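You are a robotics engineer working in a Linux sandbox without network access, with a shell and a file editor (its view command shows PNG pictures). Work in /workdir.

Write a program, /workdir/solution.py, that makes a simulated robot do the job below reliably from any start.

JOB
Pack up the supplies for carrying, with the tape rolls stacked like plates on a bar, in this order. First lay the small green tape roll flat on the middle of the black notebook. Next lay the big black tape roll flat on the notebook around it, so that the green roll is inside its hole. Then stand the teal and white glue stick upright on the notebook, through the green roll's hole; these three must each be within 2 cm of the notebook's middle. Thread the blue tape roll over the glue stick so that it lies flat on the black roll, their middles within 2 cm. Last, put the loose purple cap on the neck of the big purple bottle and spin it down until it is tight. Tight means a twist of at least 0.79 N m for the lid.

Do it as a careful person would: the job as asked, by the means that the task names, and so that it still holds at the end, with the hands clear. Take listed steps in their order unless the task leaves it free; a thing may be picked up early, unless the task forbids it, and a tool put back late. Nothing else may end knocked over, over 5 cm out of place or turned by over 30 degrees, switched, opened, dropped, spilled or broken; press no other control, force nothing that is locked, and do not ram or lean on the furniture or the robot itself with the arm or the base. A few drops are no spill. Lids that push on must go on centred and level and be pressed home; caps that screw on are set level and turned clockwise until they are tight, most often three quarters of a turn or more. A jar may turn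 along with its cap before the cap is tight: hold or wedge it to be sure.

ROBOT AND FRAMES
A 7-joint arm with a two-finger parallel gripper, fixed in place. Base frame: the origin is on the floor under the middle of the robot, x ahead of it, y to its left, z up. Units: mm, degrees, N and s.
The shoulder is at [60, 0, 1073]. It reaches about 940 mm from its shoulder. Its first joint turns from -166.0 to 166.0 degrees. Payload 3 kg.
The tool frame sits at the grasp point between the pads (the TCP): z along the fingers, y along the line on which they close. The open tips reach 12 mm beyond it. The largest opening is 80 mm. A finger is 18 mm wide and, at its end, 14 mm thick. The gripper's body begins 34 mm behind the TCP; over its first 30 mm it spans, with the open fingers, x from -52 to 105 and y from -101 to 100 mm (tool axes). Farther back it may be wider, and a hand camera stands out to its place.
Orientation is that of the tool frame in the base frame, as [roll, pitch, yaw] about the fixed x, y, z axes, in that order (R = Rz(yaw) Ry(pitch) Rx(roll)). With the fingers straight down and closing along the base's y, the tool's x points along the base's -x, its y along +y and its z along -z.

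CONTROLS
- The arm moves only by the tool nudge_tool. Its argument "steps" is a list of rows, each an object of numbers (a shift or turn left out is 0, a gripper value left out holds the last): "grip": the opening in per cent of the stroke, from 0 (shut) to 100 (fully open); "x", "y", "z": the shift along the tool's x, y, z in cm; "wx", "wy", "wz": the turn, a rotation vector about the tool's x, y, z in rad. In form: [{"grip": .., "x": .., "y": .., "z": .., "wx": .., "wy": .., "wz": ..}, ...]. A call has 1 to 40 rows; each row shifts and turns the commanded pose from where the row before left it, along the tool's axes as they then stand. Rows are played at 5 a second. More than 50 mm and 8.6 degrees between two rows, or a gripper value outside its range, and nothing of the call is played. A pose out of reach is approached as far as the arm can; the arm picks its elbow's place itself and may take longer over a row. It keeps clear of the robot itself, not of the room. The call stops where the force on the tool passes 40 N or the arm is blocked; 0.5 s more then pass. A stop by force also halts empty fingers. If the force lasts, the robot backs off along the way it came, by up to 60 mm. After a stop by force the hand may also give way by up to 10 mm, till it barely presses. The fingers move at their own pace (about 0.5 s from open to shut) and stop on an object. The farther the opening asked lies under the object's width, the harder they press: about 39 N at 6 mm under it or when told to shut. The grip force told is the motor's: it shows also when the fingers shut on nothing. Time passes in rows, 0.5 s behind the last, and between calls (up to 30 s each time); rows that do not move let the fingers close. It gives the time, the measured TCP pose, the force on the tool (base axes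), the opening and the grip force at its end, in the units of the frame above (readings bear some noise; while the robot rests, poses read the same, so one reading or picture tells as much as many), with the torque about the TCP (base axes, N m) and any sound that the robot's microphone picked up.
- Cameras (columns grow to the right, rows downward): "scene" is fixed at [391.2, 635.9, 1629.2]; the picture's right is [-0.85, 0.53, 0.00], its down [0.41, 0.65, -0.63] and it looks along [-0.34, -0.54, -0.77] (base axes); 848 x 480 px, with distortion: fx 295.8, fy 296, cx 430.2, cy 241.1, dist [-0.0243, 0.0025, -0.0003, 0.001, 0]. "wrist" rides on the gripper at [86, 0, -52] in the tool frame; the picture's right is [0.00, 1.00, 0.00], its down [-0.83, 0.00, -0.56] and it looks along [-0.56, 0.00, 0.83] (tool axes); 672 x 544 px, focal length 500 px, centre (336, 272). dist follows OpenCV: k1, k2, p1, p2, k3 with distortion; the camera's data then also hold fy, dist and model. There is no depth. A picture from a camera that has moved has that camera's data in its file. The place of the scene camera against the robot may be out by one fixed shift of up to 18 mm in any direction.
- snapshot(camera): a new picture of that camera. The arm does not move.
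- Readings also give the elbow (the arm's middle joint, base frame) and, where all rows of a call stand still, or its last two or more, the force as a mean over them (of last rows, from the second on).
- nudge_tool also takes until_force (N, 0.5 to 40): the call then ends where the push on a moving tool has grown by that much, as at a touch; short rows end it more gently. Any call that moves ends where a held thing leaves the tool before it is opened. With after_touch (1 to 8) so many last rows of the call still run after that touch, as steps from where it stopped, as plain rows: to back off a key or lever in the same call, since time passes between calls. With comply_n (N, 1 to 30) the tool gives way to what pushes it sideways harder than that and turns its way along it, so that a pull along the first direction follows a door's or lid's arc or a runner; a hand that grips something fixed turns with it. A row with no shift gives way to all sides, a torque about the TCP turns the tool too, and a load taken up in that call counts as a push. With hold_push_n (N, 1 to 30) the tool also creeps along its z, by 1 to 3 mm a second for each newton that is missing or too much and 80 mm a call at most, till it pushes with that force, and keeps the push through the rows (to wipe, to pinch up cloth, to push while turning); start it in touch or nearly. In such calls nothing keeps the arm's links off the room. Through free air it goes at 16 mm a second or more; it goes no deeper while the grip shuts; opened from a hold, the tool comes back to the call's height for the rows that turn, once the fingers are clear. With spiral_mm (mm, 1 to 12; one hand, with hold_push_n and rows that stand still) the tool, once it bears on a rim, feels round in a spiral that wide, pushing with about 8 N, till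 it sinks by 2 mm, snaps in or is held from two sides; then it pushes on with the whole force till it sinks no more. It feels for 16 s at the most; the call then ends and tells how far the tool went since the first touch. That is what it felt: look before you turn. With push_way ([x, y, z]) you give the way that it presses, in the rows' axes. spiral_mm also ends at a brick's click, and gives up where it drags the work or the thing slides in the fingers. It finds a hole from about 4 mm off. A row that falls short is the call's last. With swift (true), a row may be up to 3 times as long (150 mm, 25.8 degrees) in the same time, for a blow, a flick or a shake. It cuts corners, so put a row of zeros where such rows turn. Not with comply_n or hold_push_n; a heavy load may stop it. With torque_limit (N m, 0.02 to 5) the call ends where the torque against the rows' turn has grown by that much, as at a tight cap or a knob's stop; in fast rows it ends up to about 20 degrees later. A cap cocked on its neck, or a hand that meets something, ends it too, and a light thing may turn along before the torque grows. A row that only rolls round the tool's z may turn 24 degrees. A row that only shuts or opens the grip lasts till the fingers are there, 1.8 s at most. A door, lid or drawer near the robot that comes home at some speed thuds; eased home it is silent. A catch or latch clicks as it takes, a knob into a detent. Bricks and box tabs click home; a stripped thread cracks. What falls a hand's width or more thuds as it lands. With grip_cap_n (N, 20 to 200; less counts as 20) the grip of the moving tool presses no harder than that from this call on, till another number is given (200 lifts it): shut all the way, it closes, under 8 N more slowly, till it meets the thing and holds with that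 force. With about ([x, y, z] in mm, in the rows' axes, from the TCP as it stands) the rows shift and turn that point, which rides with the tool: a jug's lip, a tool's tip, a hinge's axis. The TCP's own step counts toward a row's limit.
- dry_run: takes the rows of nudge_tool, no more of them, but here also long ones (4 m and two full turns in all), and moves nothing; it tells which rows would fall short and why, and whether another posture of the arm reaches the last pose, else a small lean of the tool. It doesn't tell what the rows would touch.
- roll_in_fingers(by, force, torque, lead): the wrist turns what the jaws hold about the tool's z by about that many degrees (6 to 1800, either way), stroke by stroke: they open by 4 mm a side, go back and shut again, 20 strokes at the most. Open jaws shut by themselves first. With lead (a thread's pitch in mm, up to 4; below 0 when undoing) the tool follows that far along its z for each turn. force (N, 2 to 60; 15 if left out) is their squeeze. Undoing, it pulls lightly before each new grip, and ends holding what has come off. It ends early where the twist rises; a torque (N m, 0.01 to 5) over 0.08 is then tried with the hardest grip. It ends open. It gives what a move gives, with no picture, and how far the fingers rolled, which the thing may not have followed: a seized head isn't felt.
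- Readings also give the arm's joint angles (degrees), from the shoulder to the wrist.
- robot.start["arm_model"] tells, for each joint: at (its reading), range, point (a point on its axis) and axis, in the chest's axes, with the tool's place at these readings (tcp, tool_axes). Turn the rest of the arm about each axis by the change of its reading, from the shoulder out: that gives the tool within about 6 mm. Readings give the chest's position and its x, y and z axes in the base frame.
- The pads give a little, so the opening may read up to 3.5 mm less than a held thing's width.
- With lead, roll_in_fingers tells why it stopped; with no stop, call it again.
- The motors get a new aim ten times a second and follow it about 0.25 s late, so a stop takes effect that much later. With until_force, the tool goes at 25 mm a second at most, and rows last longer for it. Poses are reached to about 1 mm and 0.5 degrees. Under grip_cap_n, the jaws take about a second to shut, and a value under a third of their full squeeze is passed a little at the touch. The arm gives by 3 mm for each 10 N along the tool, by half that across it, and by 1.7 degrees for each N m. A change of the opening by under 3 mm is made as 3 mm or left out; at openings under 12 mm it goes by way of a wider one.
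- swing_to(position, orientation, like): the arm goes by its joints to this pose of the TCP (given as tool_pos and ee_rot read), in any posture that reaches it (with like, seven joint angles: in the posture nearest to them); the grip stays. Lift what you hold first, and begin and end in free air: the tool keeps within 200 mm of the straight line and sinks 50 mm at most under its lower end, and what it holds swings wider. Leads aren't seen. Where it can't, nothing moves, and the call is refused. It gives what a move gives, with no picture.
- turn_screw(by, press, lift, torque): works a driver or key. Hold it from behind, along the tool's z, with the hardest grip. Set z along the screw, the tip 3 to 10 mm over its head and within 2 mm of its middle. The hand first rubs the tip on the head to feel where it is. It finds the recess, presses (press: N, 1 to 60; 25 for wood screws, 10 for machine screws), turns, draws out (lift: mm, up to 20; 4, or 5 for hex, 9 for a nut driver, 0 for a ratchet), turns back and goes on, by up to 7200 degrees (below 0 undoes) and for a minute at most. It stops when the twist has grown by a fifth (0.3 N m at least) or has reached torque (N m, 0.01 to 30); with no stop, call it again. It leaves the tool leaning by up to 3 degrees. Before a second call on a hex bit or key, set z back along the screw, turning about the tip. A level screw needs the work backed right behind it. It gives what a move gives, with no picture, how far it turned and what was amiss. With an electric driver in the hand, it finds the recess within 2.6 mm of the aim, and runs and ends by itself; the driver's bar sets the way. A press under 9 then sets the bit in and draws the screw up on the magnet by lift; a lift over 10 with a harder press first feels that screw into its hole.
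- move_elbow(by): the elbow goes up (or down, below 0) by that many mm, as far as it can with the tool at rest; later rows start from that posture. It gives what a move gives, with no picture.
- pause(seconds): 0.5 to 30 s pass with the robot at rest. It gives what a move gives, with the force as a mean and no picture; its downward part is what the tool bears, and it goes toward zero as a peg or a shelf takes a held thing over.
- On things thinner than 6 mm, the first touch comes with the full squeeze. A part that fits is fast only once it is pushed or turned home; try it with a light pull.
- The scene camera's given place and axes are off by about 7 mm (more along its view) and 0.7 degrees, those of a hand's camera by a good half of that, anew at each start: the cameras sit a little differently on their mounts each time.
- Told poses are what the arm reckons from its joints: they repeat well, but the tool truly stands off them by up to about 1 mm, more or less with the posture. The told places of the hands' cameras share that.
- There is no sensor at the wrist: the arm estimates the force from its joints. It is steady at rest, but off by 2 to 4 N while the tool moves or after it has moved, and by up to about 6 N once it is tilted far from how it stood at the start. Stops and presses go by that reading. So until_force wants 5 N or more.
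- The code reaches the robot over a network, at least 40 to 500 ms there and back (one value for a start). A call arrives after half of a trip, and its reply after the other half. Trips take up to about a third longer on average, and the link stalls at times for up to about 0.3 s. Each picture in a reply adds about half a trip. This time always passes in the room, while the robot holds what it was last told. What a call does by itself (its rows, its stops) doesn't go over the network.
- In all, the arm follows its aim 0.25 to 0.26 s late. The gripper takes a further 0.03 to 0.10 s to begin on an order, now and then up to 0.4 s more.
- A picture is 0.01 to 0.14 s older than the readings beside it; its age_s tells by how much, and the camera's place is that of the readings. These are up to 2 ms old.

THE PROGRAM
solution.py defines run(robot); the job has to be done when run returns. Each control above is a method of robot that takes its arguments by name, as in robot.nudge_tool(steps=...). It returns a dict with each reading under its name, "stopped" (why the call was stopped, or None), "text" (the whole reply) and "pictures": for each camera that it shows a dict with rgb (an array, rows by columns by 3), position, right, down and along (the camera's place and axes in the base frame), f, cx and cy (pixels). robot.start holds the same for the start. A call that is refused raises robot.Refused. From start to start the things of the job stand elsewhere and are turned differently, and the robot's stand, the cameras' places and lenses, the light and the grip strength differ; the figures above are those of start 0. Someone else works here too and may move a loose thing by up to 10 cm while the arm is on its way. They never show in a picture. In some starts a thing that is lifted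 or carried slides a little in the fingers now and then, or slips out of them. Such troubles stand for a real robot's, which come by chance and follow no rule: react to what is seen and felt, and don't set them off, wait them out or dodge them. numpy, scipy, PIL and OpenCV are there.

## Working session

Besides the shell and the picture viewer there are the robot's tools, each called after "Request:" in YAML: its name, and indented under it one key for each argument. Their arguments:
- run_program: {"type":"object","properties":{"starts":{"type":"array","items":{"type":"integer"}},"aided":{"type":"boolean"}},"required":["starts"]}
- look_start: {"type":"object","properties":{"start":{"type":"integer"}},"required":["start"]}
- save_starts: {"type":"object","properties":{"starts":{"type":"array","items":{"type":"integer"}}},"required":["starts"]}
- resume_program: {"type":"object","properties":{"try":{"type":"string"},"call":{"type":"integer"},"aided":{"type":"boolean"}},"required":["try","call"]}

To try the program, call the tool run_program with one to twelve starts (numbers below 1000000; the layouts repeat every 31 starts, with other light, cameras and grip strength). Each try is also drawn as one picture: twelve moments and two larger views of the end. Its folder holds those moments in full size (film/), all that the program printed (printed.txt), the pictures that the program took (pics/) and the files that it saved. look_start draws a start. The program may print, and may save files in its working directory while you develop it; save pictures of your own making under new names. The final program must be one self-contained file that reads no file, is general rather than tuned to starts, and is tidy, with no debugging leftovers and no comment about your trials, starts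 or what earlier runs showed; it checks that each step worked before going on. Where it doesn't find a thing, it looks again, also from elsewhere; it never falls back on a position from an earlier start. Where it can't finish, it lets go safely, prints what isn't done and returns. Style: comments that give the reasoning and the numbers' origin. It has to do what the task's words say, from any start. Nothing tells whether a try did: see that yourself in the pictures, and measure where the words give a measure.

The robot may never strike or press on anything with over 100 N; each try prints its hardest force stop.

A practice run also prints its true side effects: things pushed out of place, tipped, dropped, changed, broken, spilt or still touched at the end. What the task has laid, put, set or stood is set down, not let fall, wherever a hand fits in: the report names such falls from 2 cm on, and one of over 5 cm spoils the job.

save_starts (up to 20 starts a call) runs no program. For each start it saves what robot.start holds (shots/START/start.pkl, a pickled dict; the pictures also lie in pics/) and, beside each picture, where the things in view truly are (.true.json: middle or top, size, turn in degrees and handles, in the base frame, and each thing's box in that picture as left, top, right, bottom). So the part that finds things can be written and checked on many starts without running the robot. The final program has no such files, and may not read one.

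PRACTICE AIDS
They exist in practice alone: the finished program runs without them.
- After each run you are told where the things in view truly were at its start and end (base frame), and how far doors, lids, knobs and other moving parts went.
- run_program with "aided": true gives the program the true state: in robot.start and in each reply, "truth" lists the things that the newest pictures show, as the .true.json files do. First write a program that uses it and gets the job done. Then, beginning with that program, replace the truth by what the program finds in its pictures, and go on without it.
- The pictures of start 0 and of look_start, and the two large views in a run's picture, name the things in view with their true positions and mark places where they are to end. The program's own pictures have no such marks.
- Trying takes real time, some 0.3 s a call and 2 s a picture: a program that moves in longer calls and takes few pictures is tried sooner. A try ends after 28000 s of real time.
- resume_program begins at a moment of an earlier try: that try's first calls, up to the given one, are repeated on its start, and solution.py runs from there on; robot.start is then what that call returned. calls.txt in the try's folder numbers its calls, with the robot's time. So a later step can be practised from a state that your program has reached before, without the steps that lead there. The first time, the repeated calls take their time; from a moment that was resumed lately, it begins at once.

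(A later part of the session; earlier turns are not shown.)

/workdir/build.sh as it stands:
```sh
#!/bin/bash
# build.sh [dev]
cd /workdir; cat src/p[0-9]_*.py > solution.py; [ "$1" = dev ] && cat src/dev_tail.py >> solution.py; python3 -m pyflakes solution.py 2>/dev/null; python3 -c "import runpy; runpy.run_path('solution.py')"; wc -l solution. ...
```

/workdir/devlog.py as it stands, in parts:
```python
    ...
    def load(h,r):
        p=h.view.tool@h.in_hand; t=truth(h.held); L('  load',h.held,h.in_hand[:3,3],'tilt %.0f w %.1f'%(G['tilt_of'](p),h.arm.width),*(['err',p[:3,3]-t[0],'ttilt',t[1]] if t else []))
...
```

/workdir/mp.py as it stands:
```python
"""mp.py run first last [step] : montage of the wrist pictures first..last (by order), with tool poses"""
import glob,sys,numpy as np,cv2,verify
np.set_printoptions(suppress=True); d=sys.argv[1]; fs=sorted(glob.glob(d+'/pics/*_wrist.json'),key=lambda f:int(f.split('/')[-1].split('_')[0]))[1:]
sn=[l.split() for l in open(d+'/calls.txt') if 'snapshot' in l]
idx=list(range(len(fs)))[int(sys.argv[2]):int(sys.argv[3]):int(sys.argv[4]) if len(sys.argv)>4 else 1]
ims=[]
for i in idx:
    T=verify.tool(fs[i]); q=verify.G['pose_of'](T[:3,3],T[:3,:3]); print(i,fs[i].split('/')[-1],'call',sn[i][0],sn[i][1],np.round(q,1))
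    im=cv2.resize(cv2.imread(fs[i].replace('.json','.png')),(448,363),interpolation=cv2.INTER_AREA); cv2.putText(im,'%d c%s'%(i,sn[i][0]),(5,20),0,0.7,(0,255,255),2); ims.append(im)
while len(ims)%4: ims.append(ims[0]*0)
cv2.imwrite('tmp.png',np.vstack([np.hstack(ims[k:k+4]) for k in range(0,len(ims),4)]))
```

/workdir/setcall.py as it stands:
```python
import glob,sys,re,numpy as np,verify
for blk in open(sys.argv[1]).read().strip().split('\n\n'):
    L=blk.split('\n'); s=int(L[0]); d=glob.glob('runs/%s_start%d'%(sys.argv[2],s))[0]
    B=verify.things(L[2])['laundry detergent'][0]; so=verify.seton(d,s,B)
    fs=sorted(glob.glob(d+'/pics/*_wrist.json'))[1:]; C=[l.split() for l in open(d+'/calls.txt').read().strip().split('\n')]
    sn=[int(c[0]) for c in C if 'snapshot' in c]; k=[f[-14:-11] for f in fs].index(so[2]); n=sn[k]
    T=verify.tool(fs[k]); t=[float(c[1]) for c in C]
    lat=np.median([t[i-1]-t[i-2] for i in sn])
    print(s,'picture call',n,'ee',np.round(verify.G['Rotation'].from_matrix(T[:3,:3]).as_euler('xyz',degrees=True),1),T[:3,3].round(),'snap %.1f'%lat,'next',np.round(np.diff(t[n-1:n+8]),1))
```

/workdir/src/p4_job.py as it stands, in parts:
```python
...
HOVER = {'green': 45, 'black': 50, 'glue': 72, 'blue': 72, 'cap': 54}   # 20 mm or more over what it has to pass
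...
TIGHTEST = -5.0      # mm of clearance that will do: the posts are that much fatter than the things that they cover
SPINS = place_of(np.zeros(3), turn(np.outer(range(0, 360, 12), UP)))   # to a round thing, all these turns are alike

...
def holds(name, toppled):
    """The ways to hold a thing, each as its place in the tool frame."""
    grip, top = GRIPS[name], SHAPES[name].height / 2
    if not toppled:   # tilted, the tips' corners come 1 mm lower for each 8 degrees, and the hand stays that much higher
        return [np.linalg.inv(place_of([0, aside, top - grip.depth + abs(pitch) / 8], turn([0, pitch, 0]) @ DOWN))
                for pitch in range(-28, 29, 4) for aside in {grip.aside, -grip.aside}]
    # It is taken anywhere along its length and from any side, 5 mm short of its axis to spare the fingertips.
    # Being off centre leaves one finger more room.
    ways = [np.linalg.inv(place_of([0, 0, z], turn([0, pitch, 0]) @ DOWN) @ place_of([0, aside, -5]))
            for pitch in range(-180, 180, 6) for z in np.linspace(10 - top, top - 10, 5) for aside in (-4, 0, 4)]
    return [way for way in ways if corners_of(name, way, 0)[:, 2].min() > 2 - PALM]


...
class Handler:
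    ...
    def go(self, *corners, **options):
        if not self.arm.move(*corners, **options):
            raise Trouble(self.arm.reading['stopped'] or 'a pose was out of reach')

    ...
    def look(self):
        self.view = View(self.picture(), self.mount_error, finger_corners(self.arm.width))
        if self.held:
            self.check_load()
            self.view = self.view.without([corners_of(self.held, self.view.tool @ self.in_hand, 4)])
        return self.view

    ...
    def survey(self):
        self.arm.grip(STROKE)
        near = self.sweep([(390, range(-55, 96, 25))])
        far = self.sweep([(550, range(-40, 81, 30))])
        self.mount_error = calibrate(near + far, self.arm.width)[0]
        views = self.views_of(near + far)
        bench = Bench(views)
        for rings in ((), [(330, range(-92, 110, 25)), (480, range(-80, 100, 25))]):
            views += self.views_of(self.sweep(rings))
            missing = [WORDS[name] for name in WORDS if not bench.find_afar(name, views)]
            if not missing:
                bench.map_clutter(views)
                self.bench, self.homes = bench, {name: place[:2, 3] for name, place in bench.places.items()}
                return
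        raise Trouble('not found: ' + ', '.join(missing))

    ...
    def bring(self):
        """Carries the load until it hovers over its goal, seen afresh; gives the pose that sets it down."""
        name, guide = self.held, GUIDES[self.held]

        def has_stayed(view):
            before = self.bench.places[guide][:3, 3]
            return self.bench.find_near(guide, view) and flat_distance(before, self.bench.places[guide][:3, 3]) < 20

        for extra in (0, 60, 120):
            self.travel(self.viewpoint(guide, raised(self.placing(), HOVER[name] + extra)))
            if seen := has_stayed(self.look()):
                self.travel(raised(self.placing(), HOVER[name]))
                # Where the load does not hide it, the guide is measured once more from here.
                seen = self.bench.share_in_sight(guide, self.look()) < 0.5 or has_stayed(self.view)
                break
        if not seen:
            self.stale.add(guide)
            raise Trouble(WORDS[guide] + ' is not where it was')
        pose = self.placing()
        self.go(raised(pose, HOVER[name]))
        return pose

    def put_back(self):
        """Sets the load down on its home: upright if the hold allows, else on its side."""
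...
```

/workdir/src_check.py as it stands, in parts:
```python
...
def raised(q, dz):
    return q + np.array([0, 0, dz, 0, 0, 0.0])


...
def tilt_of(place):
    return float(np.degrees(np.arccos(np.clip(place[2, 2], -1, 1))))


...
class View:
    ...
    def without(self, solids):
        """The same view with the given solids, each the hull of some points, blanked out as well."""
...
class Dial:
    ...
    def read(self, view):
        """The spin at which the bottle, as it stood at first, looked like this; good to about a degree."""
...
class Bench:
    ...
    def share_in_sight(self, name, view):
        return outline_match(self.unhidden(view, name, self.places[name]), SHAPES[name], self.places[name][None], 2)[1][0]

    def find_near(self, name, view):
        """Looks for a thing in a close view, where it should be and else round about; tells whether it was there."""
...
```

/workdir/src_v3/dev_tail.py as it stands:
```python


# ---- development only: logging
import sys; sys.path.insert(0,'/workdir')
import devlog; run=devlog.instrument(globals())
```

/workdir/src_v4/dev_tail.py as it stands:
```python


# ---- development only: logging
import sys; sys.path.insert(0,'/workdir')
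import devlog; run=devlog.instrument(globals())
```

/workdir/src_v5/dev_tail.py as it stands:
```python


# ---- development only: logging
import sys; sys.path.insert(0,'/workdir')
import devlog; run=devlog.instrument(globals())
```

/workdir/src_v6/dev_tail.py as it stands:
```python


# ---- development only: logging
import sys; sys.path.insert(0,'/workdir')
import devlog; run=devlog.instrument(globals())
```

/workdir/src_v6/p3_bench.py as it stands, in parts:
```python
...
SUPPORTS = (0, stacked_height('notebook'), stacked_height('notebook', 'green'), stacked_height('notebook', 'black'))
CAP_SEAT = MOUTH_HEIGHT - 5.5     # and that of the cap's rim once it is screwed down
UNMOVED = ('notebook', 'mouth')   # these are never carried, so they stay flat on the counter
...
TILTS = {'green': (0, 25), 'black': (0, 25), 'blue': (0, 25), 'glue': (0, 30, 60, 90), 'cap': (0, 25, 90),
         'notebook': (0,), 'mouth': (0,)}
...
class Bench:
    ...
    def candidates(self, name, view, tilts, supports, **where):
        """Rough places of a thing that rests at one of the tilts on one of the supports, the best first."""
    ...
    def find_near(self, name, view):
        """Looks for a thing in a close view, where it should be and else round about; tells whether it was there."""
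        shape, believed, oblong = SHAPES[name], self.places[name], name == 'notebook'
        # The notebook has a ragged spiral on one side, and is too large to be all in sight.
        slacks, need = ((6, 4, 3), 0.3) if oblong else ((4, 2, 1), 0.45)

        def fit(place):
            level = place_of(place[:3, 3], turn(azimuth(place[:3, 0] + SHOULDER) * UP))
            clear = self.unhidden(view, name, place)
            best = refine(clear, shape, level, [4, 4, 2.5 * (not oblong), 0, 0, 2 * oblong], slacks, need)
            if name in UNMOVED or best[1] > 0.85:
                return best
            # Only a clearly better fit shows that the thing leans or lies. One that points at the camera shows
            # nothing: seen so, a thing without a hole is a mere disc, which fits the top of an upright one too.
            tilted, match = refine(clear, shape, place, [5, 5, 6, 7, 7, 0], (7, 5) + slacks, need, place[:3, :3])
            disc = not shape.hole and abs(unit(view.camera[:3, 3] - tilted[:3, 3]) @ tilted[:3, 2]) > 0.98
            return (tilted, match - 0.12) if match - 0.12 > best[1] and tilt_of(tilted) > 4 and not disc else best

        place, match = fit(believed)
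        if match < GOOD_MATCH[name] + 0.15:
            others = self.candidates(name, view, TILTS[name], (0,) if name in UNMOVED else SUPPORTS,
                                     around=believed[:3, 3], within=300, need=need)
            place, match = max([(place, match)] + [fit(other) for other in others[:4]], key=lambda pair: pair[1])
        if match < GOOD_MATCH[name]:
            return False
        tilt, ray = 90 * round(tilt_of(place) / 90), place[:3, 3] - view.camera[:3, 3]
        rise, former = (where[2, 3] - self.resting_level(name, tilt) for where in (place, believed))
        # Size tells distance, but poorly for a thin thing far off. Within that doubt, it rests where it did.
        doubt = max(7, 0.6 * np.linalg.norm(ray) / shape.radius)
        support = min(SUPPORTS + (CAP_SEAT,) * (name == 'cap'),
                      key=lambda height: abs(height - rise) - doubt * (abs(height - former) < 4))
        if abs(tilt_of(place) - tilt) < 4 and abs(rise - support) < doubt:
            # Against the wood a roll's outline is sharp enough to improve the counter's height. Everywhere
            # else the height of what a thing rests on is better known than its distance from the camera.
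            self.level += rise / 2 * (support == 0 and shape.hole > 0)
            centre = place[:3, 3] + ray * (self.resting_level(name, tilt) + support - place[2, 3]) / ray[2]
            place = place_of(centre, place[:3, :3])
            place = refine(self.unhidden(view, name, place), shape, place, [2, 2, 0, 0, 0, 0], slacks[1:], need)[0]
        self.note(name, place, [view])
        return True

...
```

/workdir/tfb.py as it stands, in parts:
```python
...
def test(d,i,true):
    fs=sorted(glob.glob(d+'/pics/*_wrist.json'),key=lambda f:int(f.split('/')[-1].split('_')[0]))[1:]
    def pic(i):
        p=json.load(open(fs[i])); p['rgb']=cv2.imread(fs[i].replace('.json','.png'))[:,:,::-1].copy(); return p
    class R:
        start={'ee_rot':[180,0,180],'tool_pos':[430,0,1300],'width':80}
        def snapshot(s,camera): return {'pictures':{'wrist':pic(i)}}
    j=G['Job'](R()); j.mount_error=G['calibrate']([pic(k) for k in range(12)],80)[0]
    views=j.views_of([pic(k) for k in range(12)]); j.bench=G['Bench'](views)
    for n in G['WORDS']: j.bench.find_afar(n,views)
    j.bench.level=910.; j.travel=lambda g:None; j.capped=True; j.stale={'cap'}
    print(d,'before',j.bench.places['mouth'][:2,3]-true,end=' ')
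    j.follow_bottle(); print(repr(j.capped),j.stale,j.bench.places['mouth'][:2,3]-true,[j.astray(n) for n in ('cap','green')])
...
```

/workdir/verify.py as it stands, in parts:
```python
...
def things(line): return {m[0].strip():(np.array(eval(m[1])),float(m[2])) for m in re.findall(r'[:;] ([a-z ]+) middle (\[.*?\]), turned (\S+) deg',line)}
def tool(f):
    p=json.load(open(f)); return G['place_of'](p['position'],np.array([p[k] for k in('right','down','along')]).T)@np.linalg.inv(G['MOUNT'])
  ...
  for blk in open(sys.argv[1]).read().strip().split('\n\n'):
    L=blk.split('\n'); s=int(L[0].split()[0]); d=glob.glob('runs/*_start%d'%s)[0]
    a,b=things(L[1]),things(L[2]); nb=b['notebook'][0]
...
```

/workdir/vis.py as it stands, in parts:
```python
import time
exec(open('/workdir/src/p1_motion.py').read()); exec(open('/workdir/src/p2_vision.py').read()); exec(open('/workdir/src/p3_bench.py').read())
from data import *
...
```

```bash
cd /workdir; cp solution.py final_candidate2.py; rm -rf src_v7; cp -r src src_v7; cp solution.py src_check.py
python3 - <<'E'
R={
405:([325,483,1051],-110,[(648,214,932,-145),(652,215,916,137),(650,216,947,-173),(647,215,971,-180),(653,208,983,-69),(324,481,1051,-111),(324,481,1177,177)]),
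410:([361,544,1051],45,[(483,305,932,56),(483,303,916,61),(486,301,947,-87),(484,306,971,-105),(489,296,983,92),(365,545,1051,44),(365,545,1177,130)]),
411:([188,677,1051],-51,[(428,294,932,116),(427,294,916,-31),(427,296,947,-78),(428,295,971,-40),(433,289,983,177),(190,674,1051,-51),(190,674,1177,154)]),
412:([184,580,1051],45,[(312,419,932,-66),(313,421,916,-151),(311,422,947,84),(312,421,971,14),(303,420,983,-106),(182,579,1051,45),(182,579,1177,130)]),
413:([428,515,1051],156,[(583,370,932,123),(580,368,916,45),(582,372,947,-46),(583,370,971,17),(590,366,983,-35),(432,517,1051,155),(432,517,1177,118)]),
414:([313,605,1051],-26,[(490,390,932,-94),(494,391,916,-140),(489,390,947,-118),(491,390,971,-94),(480,395,983,-4),(316,608,1051,-26),(316,608,1177,155)]),
415:([339,555,1051],35,[(524,448,932,22),(529,451,916,-136),(523,449,947,24),(525,448,971,-120),(516,447,983,136),(338,552,1051,37),(338,552,1177,-171)]),
417:([325,580,1051],45,[(474,404,932,90),(474,403,916,45),(471,403,947,-33),(475,405,971,47),(464,408,983,-12),(325,580,1051,45),(325,580,1177,143)]),
418:([326,602,1051],-48,[(511,368,932,120),(509,368,916,45),(513,366,947,-117),(511,368,971,136),(516,360,983,-27),(328,599,1051,-48),(328,599,1177,144)]),
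436:([325,483,1051],-110,[(644,215,932,-146),(652,215,916,137),(645,215,947,-24),(645,215,971,-156),(648,207,983,-66),(323,483,1051,-110),(323,483,1177,177)]),
441:([361,544,1051],45,[(484,306,932,56),(483,303,916,61),(485,306,947,-122),(485,307,971,-106),(490,301,983,92),(364,548,1051,45),(364,548,1177,129)]),
484:([238,745,1051],-34,[(574,347,932,-160),(571,346,916,29),(573,350,947,-123),(574,347,971,-69),(581,337,983,-7),(238,746,1051,-36)]),
}
N=['insulating tape','notebook','duct tape','glue stick','masking tape','laundry detergent','lid']
open('truth071.txt','w').write('\n\n'.join('%d\ns: laundry detergent middle %s, turned %.1f degrees\ne: '%(s,b,t)+'; '.join('%s middle %s, turned %.1f degrees'%(n,list(v[:3]),v[3]) for n,v in zip(N,e)) for s,(b,t,e) in R.items())+'\n')
E
sed -i "s#d=glob.glob('runs/\*_start%d'%s)\[0\]#d=sorted(glob.glob('runs/*_start%d'%s))[-1]#" verify.py
python3 verify.py truth071.txt; python3 setcall.py truth071.txt 071
```

```text
405 green 4/z932 black 2/z947 glue 5/z971 blue 9/z983 bottle 2mm -1deg | set-on rel 169 ('147', '151') past 23
410 green 2/z932 black 4/z947 glue 3/z971 blue 6/z983 bottle 4mm -1deg | set-on rel 12 ('145', '150') past 22
411 green 1/z932 black 2/z947 glue 1/z971 blue 9/z983 bottle 4mm 0deg | set-on rel 252 ('145', '150') past 23
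412 green 2/z932 black 2/z947 glue 1/z971 blue 8/z983 bottle 2mm 0deg | set-on rel 12 ('146', '151') past 23
413 green 4/z932 black 4/z947 glue 4/z971 blue 10/z983 bottle 4mm -1deg | set-on rel 135 ('170', '175') past 22
414 green 4/z932 black 5/z947 glue 3/z971 blue 10/z983 bottle 4mm 0deg | set-on rel 277 ('164', '169') past 22
415 green 6/z932 black 6/z947 glue 5/z971 blue 7/z983 bottle 3mm 2deg | set-on rel 314 ('148', '162') past 14
417 green 1/z932 black 3/z947 glue 2/z971 blue 9/z983 bottle 0mm 0deg | set-on rel 12 ('166', '171') past 10
418 green 2/z932 black 4/z947 glue 2/z971 blue 7/z983 bottle 4mm 0deg | set-on rel 267 ('189', '194') past 21
436 green 8/z932 black 7/z947 glue 7/z971 blue 9/z983 bottle 2mm 0deg | set-on rel 181 ('230', '235') past 12
441 green 3/z932 black 4/z947 glue 4/z971 blue 7/z983 bottle 5mm 0deg | set-on rel 12 ('174', '179') past 24
484 green 3/z932 black 4/z947 glue 3/z971 blue 15/z983 bottle 1mm -2deg | set-on rel 269 ('181', '186') past None
405 picture call 127 ee [-179.8   -0.2 -155.8] [ 324.  485. 1235.] snap 0.1 next [0.9 3.8 1.  1.6 2.2 1.6 1.9 0.8]
410 picture call 126 ee [ 179.7   -0.5 -108.1] [ 361.  540. 1233.] snap 0.1 next [0.9 3.7 1.  1.5 1.8 1.6 1.9 0.7]
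411 picture call 126 ee [-179.8    4.3  -83.5] [ 184.  675. 1238.] snap 0.1 next [0.9 2.2 7.4 1.  1.5 1.9 1.6 1.9]
412 picture call 127 ee [-1.799e+02  1.000e-01 -9.580e+01] [ 183.  579. 1236.] snap 0.0 next [1.7 3.7 1.  1.5 2.  1.6 1.8 0.8]
413 picture call 147 ee [-179.8    0.   -95.8] [ 426.  515. 1233.] snap 0.2 next [ 1.1  2.2 10.7  1.1  1.7  3.2  1.8  2. ]
414 picture call 143 ee [-179.9   12.1 -144.1] [ 314.  609. 1237.] snap 0.2 next [1.  2.3 6.3 1.1 1.6 5.7 1.7 2. ]
415 picture call 138 ee [-179.7    3.5 -156.3] [ 342.  551. 1221.] snap 0.1 next [ 1.   2.1 19.1  1.9  1.6  0.9  1.6  1.6]
417 picture call 145 ee [-179.7   -0.  -107.9] [ 324.  580. 1234.] snap 0.1 next [1.1 2.1 5.3 1.  1.6 2.  1.6 1.9]
418 picture call 164 ee [ 1.798e+02 -1.000e-01 -1.197e+02] [ 322.  599. 1237.] snap 0.3 next [1.2 2.3 7.3 1.3 1.8 3.4 1.8 2.1]
436 picture call 202 ee [ 179.6    0.3 -167.9] [ 319.  480. 1236.] snap 0.1 next [1.2 2.1 7.  1.  1.6 2.3 1.7 1.9]
441 picture call 149 ee [-1.799e+02  1.000e-01 -9.570e+01] [ 361.  545. 1234.] snap 0.3 next [1.3 4.1 1.3 1.9 2.4 2.1 2.2 1. ]
484 picture call 158 ee [180.   19.7 -84.1] [ 237.  743. 1245.] snap 0.2 next [1.  2.2 7.2 1.  1.8 1.5 1.7 1.9]
```

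View /workdir/runs/071_start484/film.png

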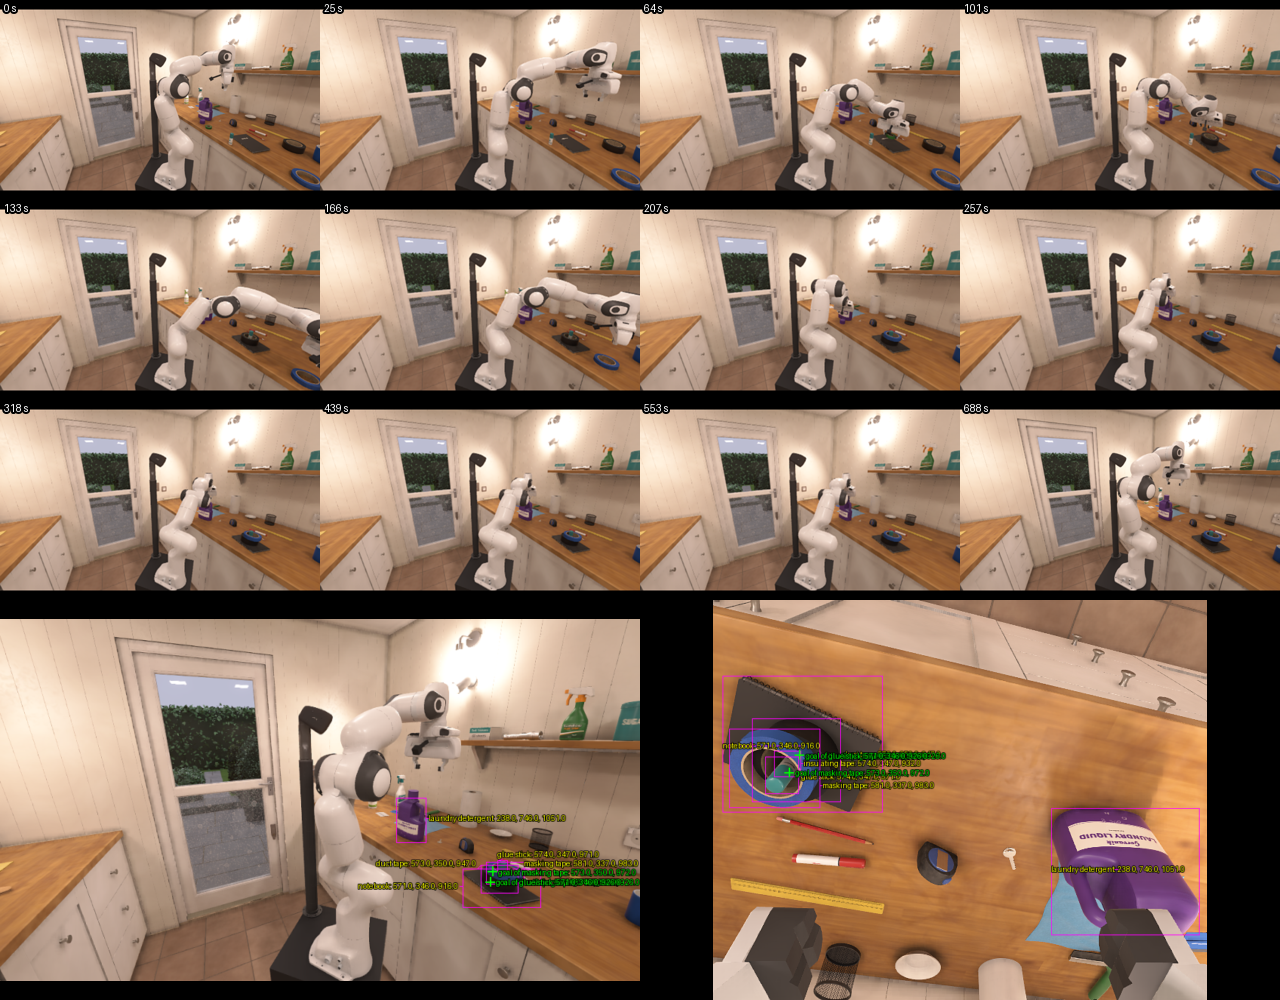

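```bash
cd /workdir; cat > solution.py <<'E'
def run(robot):
    print(robot.start['tool_pos'], robot.start['ee_rot'], robot.start['width'])
    if robot.start['tool_pos'][2] > 1350:
        robot.nudge_tool(steps=[{'x': -3, 'y': 3.5}] * 4)
    robot.snapshot(camera='wrist')
E
sed -n 145,152p runs/071_start417/calls.txt; sed -n 202,209p runs/071_start436/calls.txt; sed -n 138,146p runs/071_start415/calls.txt; sed -n 158,165p runs/071_start484/calls.txt; tail -2 runs/071_start484/calls.txt
```

```text
145 187.5 s snapshot
146 188.6 s nudge_tool
147 190.7 s nudge_tool
148 196.0 s nudge_tool
149 197.0 s nudge_tool
150 198.6 s nudge_tool
151 200.6 s nudge_tool
152 202.2 s nudge_tool
202 285.5 s snapshot
203 286.7 s nudge_tool
204 288.8 s nudge_tool
205 295.8 s nudge_tool
206 296.8 s nudge_tool
207 298.4 s nudge_tool
208 300.7 s nudge_tool
209 302.4 s nudge_tool
138 198.1 s snapshot
139 199.1 s nudge_tool
140 201.2 s nudge_tool
141 220.3 s nudge_tool
142 222.2 s nudge_tool
143 223.8 s nudge_tool
144 224.7 s nudge_tool
145 226.3 s nudge_tool
146 227.9 s nudge_tool
158 220.9 s snapshot
159 221.9 s nudge_tool
160 224.1 s nudge_tool
161 231.3 s nudge_tool
162 232.3 s nudge_tool
163 234.1 s nudge_tool
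164 235.6 s nudge_tool
165 237.3 s nudge_tool
476 684.8 s snapshot
477 687.8 s nudge_tool
```

Request:
resume_program:
  try: "071_start417"
  call: 150

```text
start 417: the program ran to its end; ended at 204 s after 1 calls; force stops 2, the hardest at 54 N; side effects: glue stick tipped; duct tape doesn't lie flat; picture: runs/072_start417/film.png
truly, at the start (base frame, mm): insulating tape middle [344.0, 305.0, 919.0], turned 78.0 degrees; notebook middle [474.0, 403.0, 916.0], turned 45.0 degrees; duct tape middle [676.0, 276.0, 934.0], turned -54.0 degrees; glue stick middle [607.0, 160.0, 958.0], turned 14.0 degrees; masking tape middle [653.0, 24.0, 922.0], turned -65.0 degrees; laundry detergent middle [325.0, 580.0, 1051.0], turned 45.0 degrees
truly, at the end (base frame, mm): insulating tape middle [479.0, 403.0, 932.0], turned 91.0 degrees; notebook middle [474.0, 403.0, 916.0], turned 45.0 degrees; duct tape middle [589.0, 342.0, 944.0], turned -43.0 degrees; glue stick middle [648.0, 132.0, 923.0], turned 35.0 degrees; masking tape middle [653.0, 24.0, 922.0], turned -65.0 degrees; laundry detergent middle [330.0, 578.0, 1051.0], turned 51.0 degrees; tape measure middle [446.0, 644.0, 943.0], turned 115.0 degrees; pencil middle [587.0, 488.0, 914.0], turned 127.0 degrees; marker pen middle [629.0, 544.0, 919.0], turned 142.0 degrees; lid middle [141.0, 608.0, 930.0], turned 45.0 degrees
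[387.7, 447.4, 1269.6] [177.4, 0.3, -99.4] 79.9
```

Request:
resume_program:
  try: "071_start436"
  call: 207

```text
start 436: the program ran to its end; ended at 300 s after 1 calls; force stops 0; side effects: none; picture: runs/073_start436/film.png
truly, at the start (base frame, mm): insulating tape middle [505.0, 420.0, 919.0], turned -73.0 degrees; notebook middle [652.0, 215.0, 916.0], turned 137.0 degrees; duct tape middle [824.0, 329.0, 934.0], turned -169.0 degrees; glue stick middle [438.0, 286.0, 958.0], turned -156.0 degrees; masking tape middle [782.0, 37.0, 922.0], turned -89.0 degrees; laundry detergent middle [325.0, 483.0, 1051.0], turned -110.0 degrees
truly, at the end (base frame, mm): notebook middle [652.0, 215.0, 916.0], turned 137.0 degrees; duct tape middle [645.0, 215.0, 947.0], turned -25.0 degrees; glue stick middle [644.0, 214.0, 971.0], turned -156.0 degrees; masking tape middle [648.0, 207.0, 983.0], turned -65.0 degrees; laundry detergent middle [324.0, 484.0, 1051.0], turned -110.0 degrees; lid middle [324.0, 484.0, 1179.0], turned 80.0 degrees; tape measure middle [517.0, 573.0, 943.0], turned 115.0 degrees; door key middle [404.0, 661.0, 911.0], turned 75.0 degrees
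truly, parts that move: kettle switch turns from 0 (shut) to 14 (open) degrees: 0 at the start, 0 to 0 on the way, 0 at the end; kettle lid turns from 0 (shut) to 82 (open) degrees: -0 at the start, -0 to -0 on the way, -0 at the end; tool drawer slides from 0 (shut) to 420 (open) mm: 0 at the start, 0 to 0 on the way, 0 at the end; tape drawer slides from 0 (shut) to 420 (open) mm: 0 at the start, 0 to 0 on the way, 0 at the end
[320.6, 481.8, 1228.4] [-180.0, 0.2, -155.6] 79.8
```

Request:
resume_program:
  try: "071_start415"
  call: 143

```text
start 415: the program ran to its end; ended at 218 s after 1 calls; force stops 0; side effects: laundry detergent/cap on the floor; picture: runs/074_start415/film.png
truly, at the start (base frame, mm): insulating tape middle [368.0, 371.0, 919.0], turned 35.0 degrees; notebook middle [529.0, 451.0, 916.0], turned -136.0 degrees; duct tape middle [795.0, 296.0, 934.0], turned -35.0 degrees; glue stick middle [753.0, 176.0, 958.0], turned -144.0 degrees; masking tape middle [852.0, 83.0, 922.0], turned 86.0 degrees; laundry detergent middle [339.0, 555.0, 1051.0], turned 35.0 degrees
truly, at the end (base frame, mm): insulating tape middle [523.0, 448.0, 932.0], turned 23.0 degrees; notebook middle [529.0, 451.0, 916.0], turned -136.0 degrees; duct tape middle [523.0, 448.0, 947.0], turned 25.0 degrees; glue stick middle [524.0, 448.0, 971.0], turned -120.0 degrees; masking tape middle [516.0, 448.0, 983.0], turned 137.0 degrees; laundry detergent middle [340.0, 554.0, 1051.0], turned 35.0 degrees; tape measure middle [516.0, 644.0, 943.0], turned 115.0 degrees; door key middle [404.0, 732.0, 911.0], turned 75.0 degrees
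truly, parts that move: kettle switch turns from 0 (shut) to 14 (open) degrees: 0 at the start, 0 to 0 on the way, 0 at the end; kettle lid turns from 0 (shut) to 82 (open) degrees: -0 at the start, -0 to -0 on the way, -0 at the end; tool drawer slides from 0 (shut) to 420 (open) mm: 0 at the start, 0 to 0 on the way, 0 at the end; tape drawer slides from 0 (shut) to 420 (open) mm: 0 at the start, 0 to 0 on the way, 0 at the end
[334.9, 547.9, 1257.2] [178.4, 1.9, -141.5] 79.6
```

```bash
cd /workdir; ./build.sh; cmp solution.py final_candidate2.py; ls runs/074_start415 runs/074_start415/film; sed -n 118,147p runs/071_start415/calls.txt | tr '\n' ';'; python3 mp.py runs/071_start415 37 49
```

```text
1415 solution.py
runs/074_start415:
calls.txt
film
film.png
pics
printed.txt
solution.py

runs/074_start415/film:
00_0s.png
01_14s.png
02_46s.png
03_57s.png
04_69s.png
05_82s.png
06_103s.png
07_116s.png
08_132s.png
09_151s.png
10_189s.png
11_218s.png
118 157.4 s nudge_tool;119 157.5 s snapshot;120 158.7 s nudge_tool;121 158.8 s snapshot;122 159.7 s nudge_tool;123 162.1 s nudge_tool;124 163.5 s nudge_tool;125 164.7 s nudge_tool;126 164.7 s snapshot;127 168.8 s nudge_tool;128 168.9 s snapshot;129 170.2 s nudge_tool;130 170.3 s snapshot;131 171.1 s nudge_tool;132 172.7 s nudge_tool;133 194.1 s nudge_tool;134 195.7 s nudge_tool;135 196.7 s nudge_tool;136 196.7 s snapshot;137 198.0 s nudge_tool;138 198.1 s snapshot;139 199.1 s nudge_tool;140 201.2 s nudge_tool;141 220.3 s nudge_tool;142 222.2 s nudge_tool;143 223.8 s nudge_tool;144 224.7 s nudge_tool;145 226.3 s nudge_tool;146 227.9 s nudge_tool;147 228.7 s nudge_tool;37 140_wrist.json call 119 157.5 [ 210.5  605.1 1035.9  -88.    -0.4   -3.9]
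38 142_wrist.json call 121 158.8 [209.6 606.6 978.  -88.1  -0.4  -3.9]
39 148_wrist.json call 126 164.7 [210.  606.2 963.  -88.1  -0.1  -3.9]
40 150_wrist.json call 128 168.9 [ 379.1  556.3 1233.1  -60.4   -0.2   -3.7]
41 152_wrist.json call 130 170.3 [ 339.3  554.1 1223.3  -51.1   -0.2   -3.8]
42 160_wrist.json call 136 196.7 [ 382.8  562.9 1226.6  -48.5   -0.3   -3.5]
43 162_wrist.json call 138 198.1 [ 341.6  550.8 1221.3  -39.2   -0.3   -3.5]
44 174_wrist.json call 149 229.9 [ 335.1  551.9 1168.4  -37.4   -0.1    0.7]
45 176_wrist.json call 151 230.9 [ 335.   551.3 1168.3  -30.4   -0.1    0.7]
46 179_wrist.json call 153 232.0 [ 335.3  551.2 1168.1  -23.5   -0.     0.7]
47 181_wrist.json call 155 233.0 [ 334.9  551.3 1168.6  -16.4   -0.1    0.8]
48 183_wrist.json call 157 234.0 [ 334.8  551.5 1168.2   -9.8   -0.     0.8]
```

View /workdir/tmp.png

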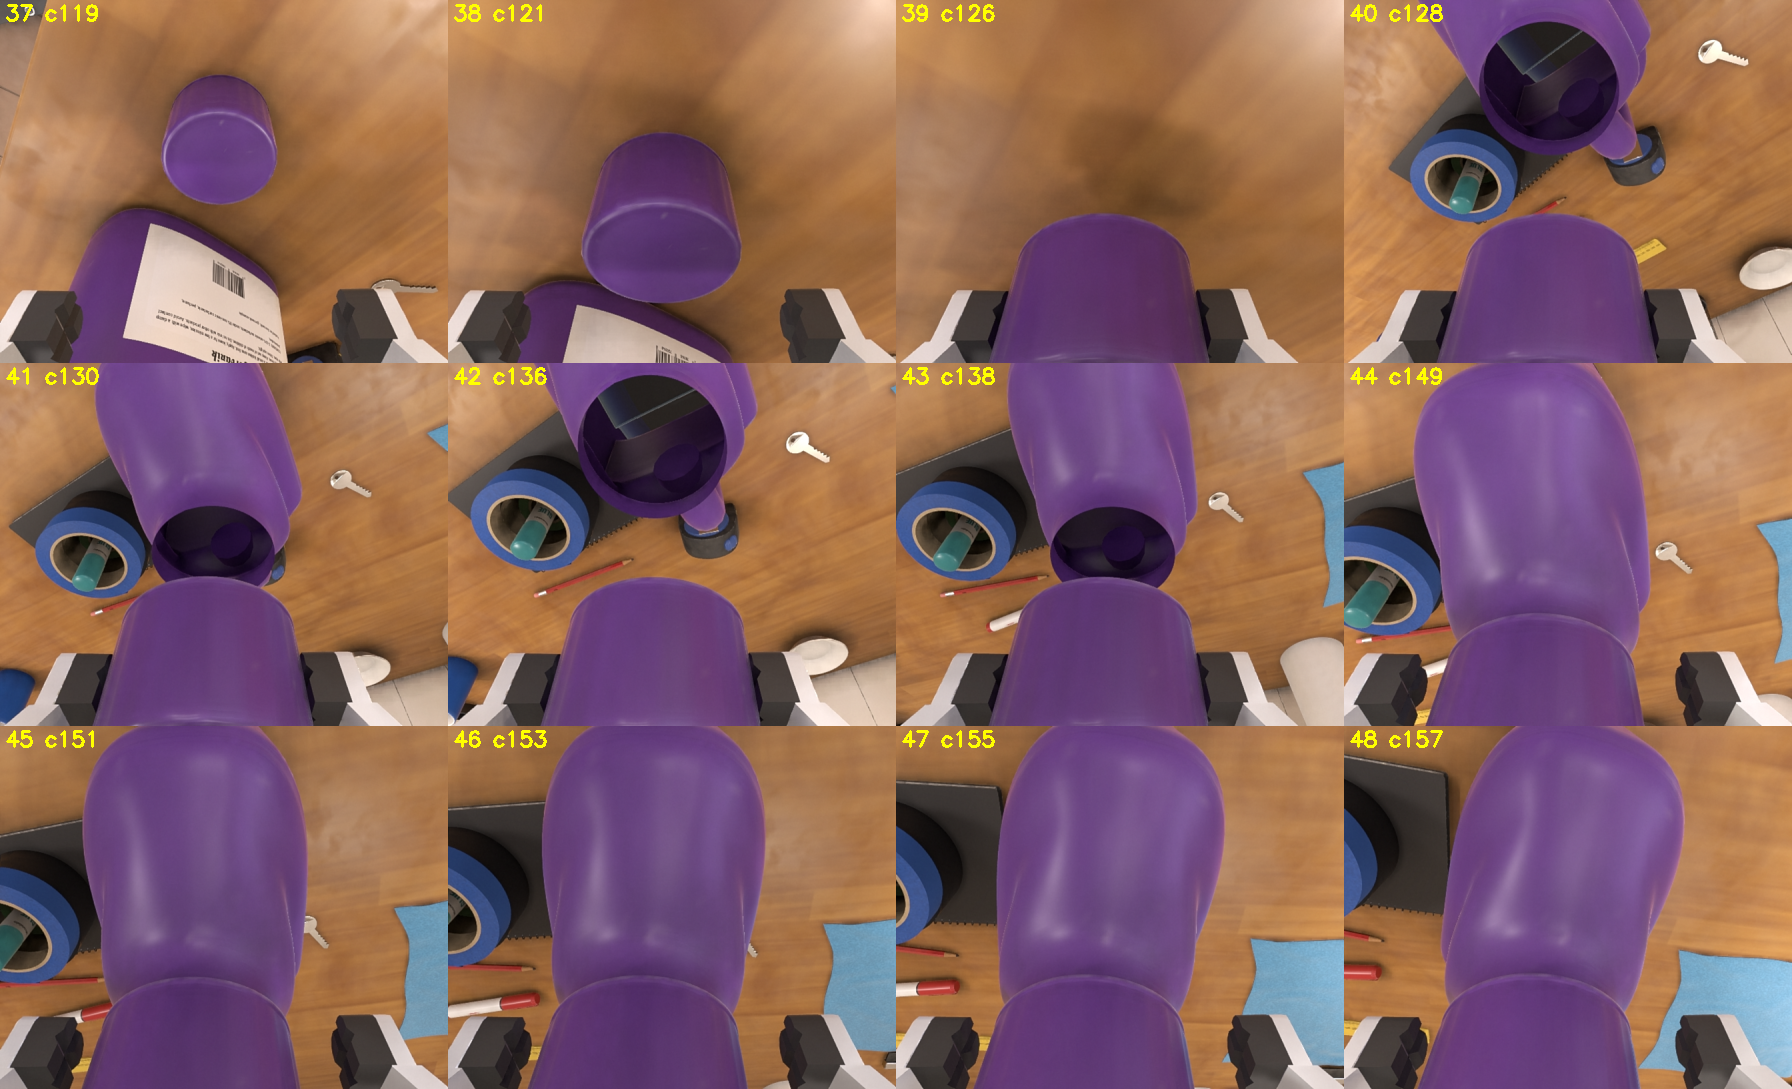

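View /workdir/runs/074_start415/film.png

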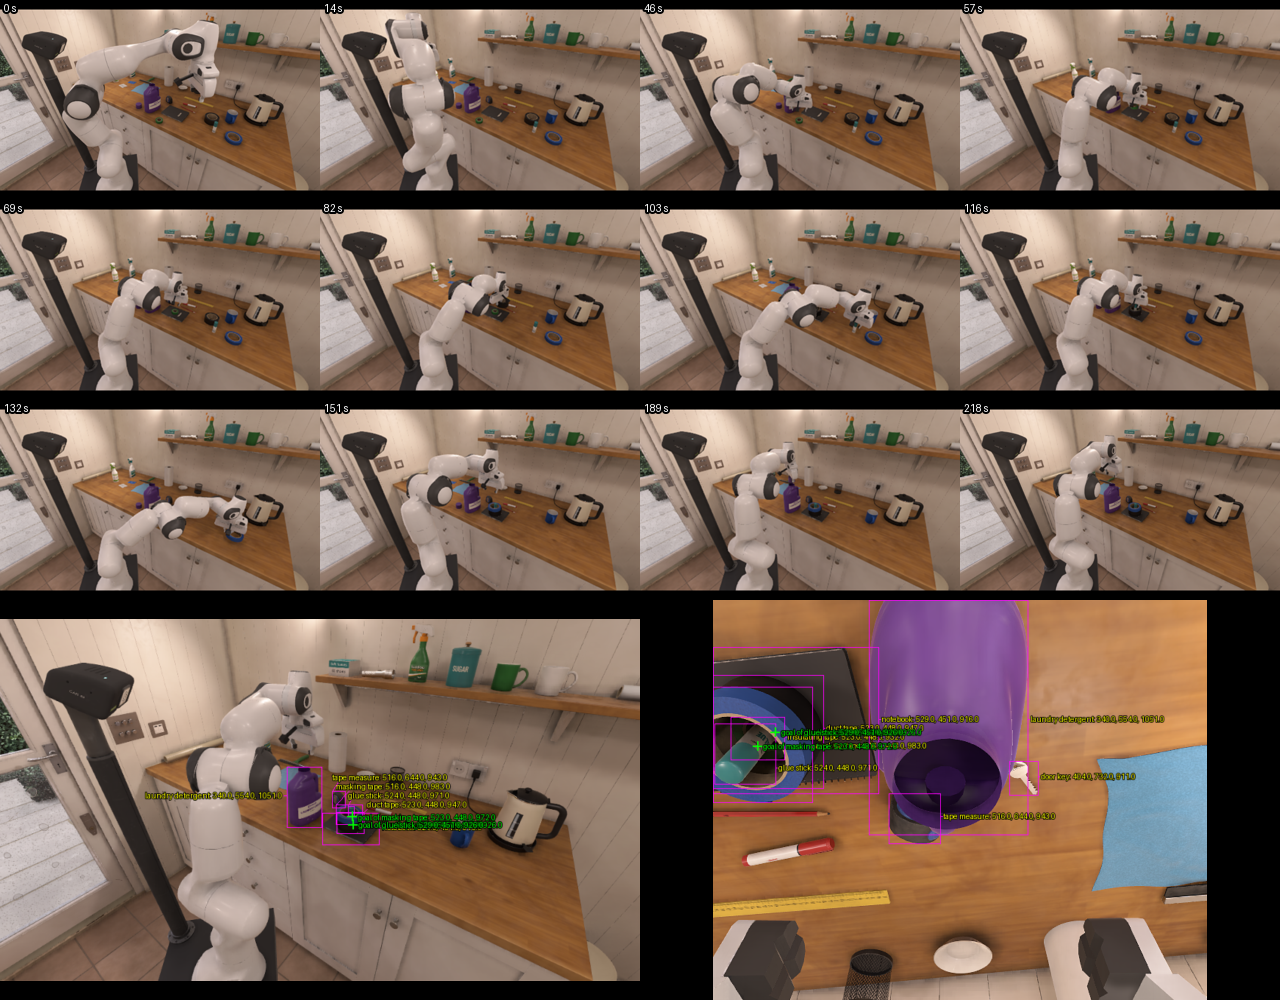

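```bash
cd /workdir; cat > tmouth.py <<'E'
import sys,glob,json,cv2,runpy,numpy as np,verify
from multiprocessing import Pool
G=runpy.run_path(sys.argv[1]); np.set_printoptions(precision=1,suppress=True)
def test(a):
    d,true=a
    fs=sorted(glob.glob(d+'/pics/*_wrist.json'),key=lambda f:int(f.split('/')[-1].split('_')[0]))[1:]
    def pic(i):
        p=json.load(open(fs[i])); p['rgb']=cv2.imread(fs[i].replace('.json','.png'))[:,:,::-1].copy(); return p
    err=G['calibrate']([pic(k) for k in range(12)],80)[0]
    T=[verify.tool(f) for f in fs]
    end=next((j for j in range(12,len(T)) if np.hypot(*(T[j][:2,3]-true[:2]))<15 and 1100<T[j][2,3]<1200),None)
    if end is None: return d+' none'
    idx=[]
    j=end-1
    while T[j][2,3]>1190: idx.insert(0,j); j-=1
    # the cap stays level in the hand
    R=T[j][:3,:3]; in_hand=np.linalg.inv(T[j])@G['place_of'](T[j][:3,3]+[0,0,-2.5])
    b=G['Bench'].__new__(G['Bench']); b.level=910.; b.edge=np.array([[0,0,-1.]]); b.places={'mouth':G['place_of']([*true[:2],1162.5])}
    out=d[-12:]
    for i in idx:
        v=G['View'](pic(i),err,G['finger_corners'](57)); v=v.without([G['corners_of']('cap',v.tool@in_hand,4)])
        sh=b.share_in_sight('mouth',v)
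        if sh<0.5 and i!=idx[0]: out+=' | (%.2f)'%sh; continue
        r=b.find_near('mouth',v); out+=' | %s %s %.2f'%('' if r else 'MISS',b.places['mouth'][:3,3]-[*true[:2],1162.5],sh)
    return out
A=[]
for n in ('061','063','071'):
    for blk in open('truth%s.txt'%n).read().strip().split('\n\n'):
        L=blk.split('\n'); A.append(('runs/%s_start%d'%(n,int(L[0].split()[0])),verify.things(L[1])['laundry detergent'][0]))
with Pool(6) as p:
    for o in p.imap(test,A): print(o)
E
time python3 tmouth.py solution.py
```

```text
061_start310 |  [ 1.4 -0.6  0. ] 1.00 |  [ 1.5 -0.9  0. ] 1.00 |  [ 2.  -0.8  0. ] 1.00 |  [ 2.  -0.9  0. ] 1.00
061_start311 |  [0.6 0.1 0. ] 1.00 | (0.47)
061_start312 |  [-0.4 -1.4  0. ] 1.00 |  [-0.9 -1.5  0. ] 0.58
061_start313 |  [-1.2  0.7  0. ] 1.00 |  [-1.5  0.   0. ] 0.61
061_start314 |  [ 1.5 -0.4  0. ] 1.00 |  [ 1.7 -0.   0. ] 0.78
061_start315 |  [-0.3 -1.2  0. ] 1.00 |  [ 0.4 -0.6  0. ] 0.69
061_start316 |  [0.4 1.9 0. ] 1.00 |  [0.7 1.8 0. ] 0.58
061_start317 |  [-0.7  1.   0. ] 1.00 |  [-0.6  0.5  0. ] 0.50
061_start318 |  [-1.8 -1.   0. ] 1.00 |  [-0.7 -0.6  0. ] 0.56
061_start319 |  [-0.9  0.3  0. ] 1.00 |  [-0.9  0.4  0. ] 0.56
061_start320 |  [0.2 0.3 0. ] 1.00 |  [ 0.7 -0.3  0. ] 0.56
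061_start321 |  [0.3 1.  0. ] 1.00 |  [0.6 0.8 0. ] 0.64
063_start322 |  [ 0.1 -0.3  0. ] 1.00 |  [-0.3  0.3  0. ] 0.58
063_start323 |  [-1.3 -1.4  0. ] 1.00 |  [-0.8 -1.6  0. ] 0.67
063_start324 |  [0.8 0.1 0. ] 1.00 |  [ 1.3 -0.7  0. ] 0.53
063_start325 |  [-0.7  0.4  0. ] 1.00 |  [-1.   0.1  0. ] 0.53
063_start326 |  [1.2 0.4 0. ] 1.00 |  [1.7 0.8 0. ] 0.67
063_start327 |  [-0.1 -0.3  0. ] 1.00 |  [-0.4  0.6  0. ] 0.58
063_start328 |  [-0.1 -0.3  0. ] 1.00 |  [-0.2  0.2  0. ] 0.64
063_start329 |  [-0.7  0.8  0. ] 0.89 |  [-1.   0.5  0. ] 0.89 |  [-1.3  1.1  0. ] 0.83 |  [-1.3  1.1  0. ] 0.83
063_start330 |  [0.4 0.6 0. ] 1.00 |  [0.5 1.  0. ] 0.58
063_start331 |  [-1.8  0.2  0. ] 1.00 |  [-1.6  0.3  0. ] 0.50
063_start332 |  [-0.4  0.3  0. ] 1.00 |  [-0.3 -0.1  0. ] 0.56
063_start333 |  [1.7 1.6 0. ] 1.00 |  [1.1 1.3 0. ] 0.58
071_start405 |  [-0.3  0.4  0. ] 1.00 |  [-0.3  0.   0. ] 0.53
071_start410 |  [-0.2 -1.1  0. ] 1.00 | (0.47)
071_start411 |  [-1.1  0.6  0. ] 1.00 |  [-1.6  0.4  0. ] 0.61
071_start412 |  [0.7 0.9 0. ] 1.00 |  [0.7 0.3 0. ] 0.58
071_start413 |  [-0.   1.9  0. ] 1.00 |  [0.4 1.9 0. ] 0.50
071_start414 |  [-1.   2.1  0. ] 1.00 |  [-0.9  2.   0. ] 0.83
071_start415 |  [  0.8  -1.  -13.4] 1.00 |  [-0.8 -0.6  0. ] 0.64 |  [  2.2  -3.7 -14.4] 1.00 |  [-0.2 -3.4  0. ] 0.64
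071_start417 |  [-0.2 -0.5  0. ] 1.00 |  [ 0.1 -0.   0. ] 0.56
071_start418 |  [-1.  -0.6  0. ] 1.00 |  [-0.9 -0.9  0. ] 0.53
071_start436 |  [-1.2  0.3  0. ] 1.00 |  [-1.7 -0.5  0. ] 0.53
071_start441 |  [-0.2  1.2  0. ] 1.00 |  [-0.4  0.5  0. ] 0.56
071_start484 |  [-0.5 -0.6  0. ] 1.00 |  [-0.4 -0.2  0. ] 1.00
real	0m6.280s
user	0m10.998s
sys	0m0.713s
```

```bash
cd /workdir; python3 tmouth.py solution.py > m_old.txt; python3 - <<'E'
p='src/p3_bench.py'
s=open(p).read()
old=s[s.index("        support = min(SUPPORTS + (CAP_SEAT,)"):s.index("            # Against the wood a roll's outline")]
new='''        support = min(supports + (CAP_SEAT,) * (name == 'cap'),
                      key=lambda height: abs(height - rise) - doubt * (abs(height - former) < 4))
        if name in UNMOVED or (abs(tilt_of(place) - tilt) < 4 and abs(rise - support) < doubt):
'''
s=s.replace(old,new)
s=s.replace('''        slacks, need = ((6, 4, 3), 0.3) if oblong else ((4, 2, 1), 0.45)
''','''        slacks, need = ((6, 4, 3), 0.3) if oblong else ((4, 2, 1), 0.45)
        supports = (0,) if name in UNMOVED else SUPPORTS
''')
s=s.replace('''            others = self.candidates(name, view, TILTS[name], (0,) if name in UNMOVED else SUPPORTS,
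                                     around=believed[:3, 3], within=300, need=need)
''','''            others = self.candidates(name, view, TILTS[name], supports, around=believed[:3, 3], within=300, need=need)
''')
open(p,'w').write(s)
p='src/p4_job.py'
s=open(p).read()
s=s.replace('''        self.go(raised(pose, HOVER[name]))
        return pose
''','''        self.go(raised(pose, HOVER[name]))
        self.look()   # a last check of the load
        return pose
''')
open(p,'w').write(s)
E
./build.sh; awk 'length>125' solution.py; diff final_candidate2.py solution.py; python3 tmouth.py solution.py > m_new.txt; diff m_old.txt m_new.txt
```

```text
1416 solution.py
678a679
>         supports = (0,) if name in UNMOVED else SUPPORTS
694,695c695
<             others = self.candidates(name, view, TILTS[name], (0,) if name in UNMOVED else SUPPORTS,
<                                      around=believed[:3, 3], within=300, need=need)
---
>             others = self.candidates(name, view, TILTS[name], supports, around=believed[:3, 3], within=300, need=need)
703c703
<         support = min(SUPPORTS + (CAP_SEAT,) * (name == 'cap'),
---
>         support = min(supports + (CAP_SEAT,) * (name == 'cap'),
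705c705
<         if abs(tilt_of(place) - tilt) < 4 and abs(rise - support) < doubt:
---
>         if name in UNMOVED or (abs(tilt_of(place) - tilt) < 4 and abs(rise - support) < doubt):
1125a1126
>         self.look()   # a last check of the load
31c31
< 071_start415 |  [  0.8  -1.  -13.4] 1.00 |  [-0.8 -0.6  0. ] 0.64 |  [  2.2  -3.7 -14.4] 1.00 |  [-0.2 -3.4  0. ] 0.64
---
> 071_start415 |  [-7.3  0.1  0. ] 1.00 |  [-0.7 -0.6  0. ] 0.61 |  [ 0.3 -3.2  0. ] 1.00 |  [-0.2 -3.4  0. ] 0.53
```

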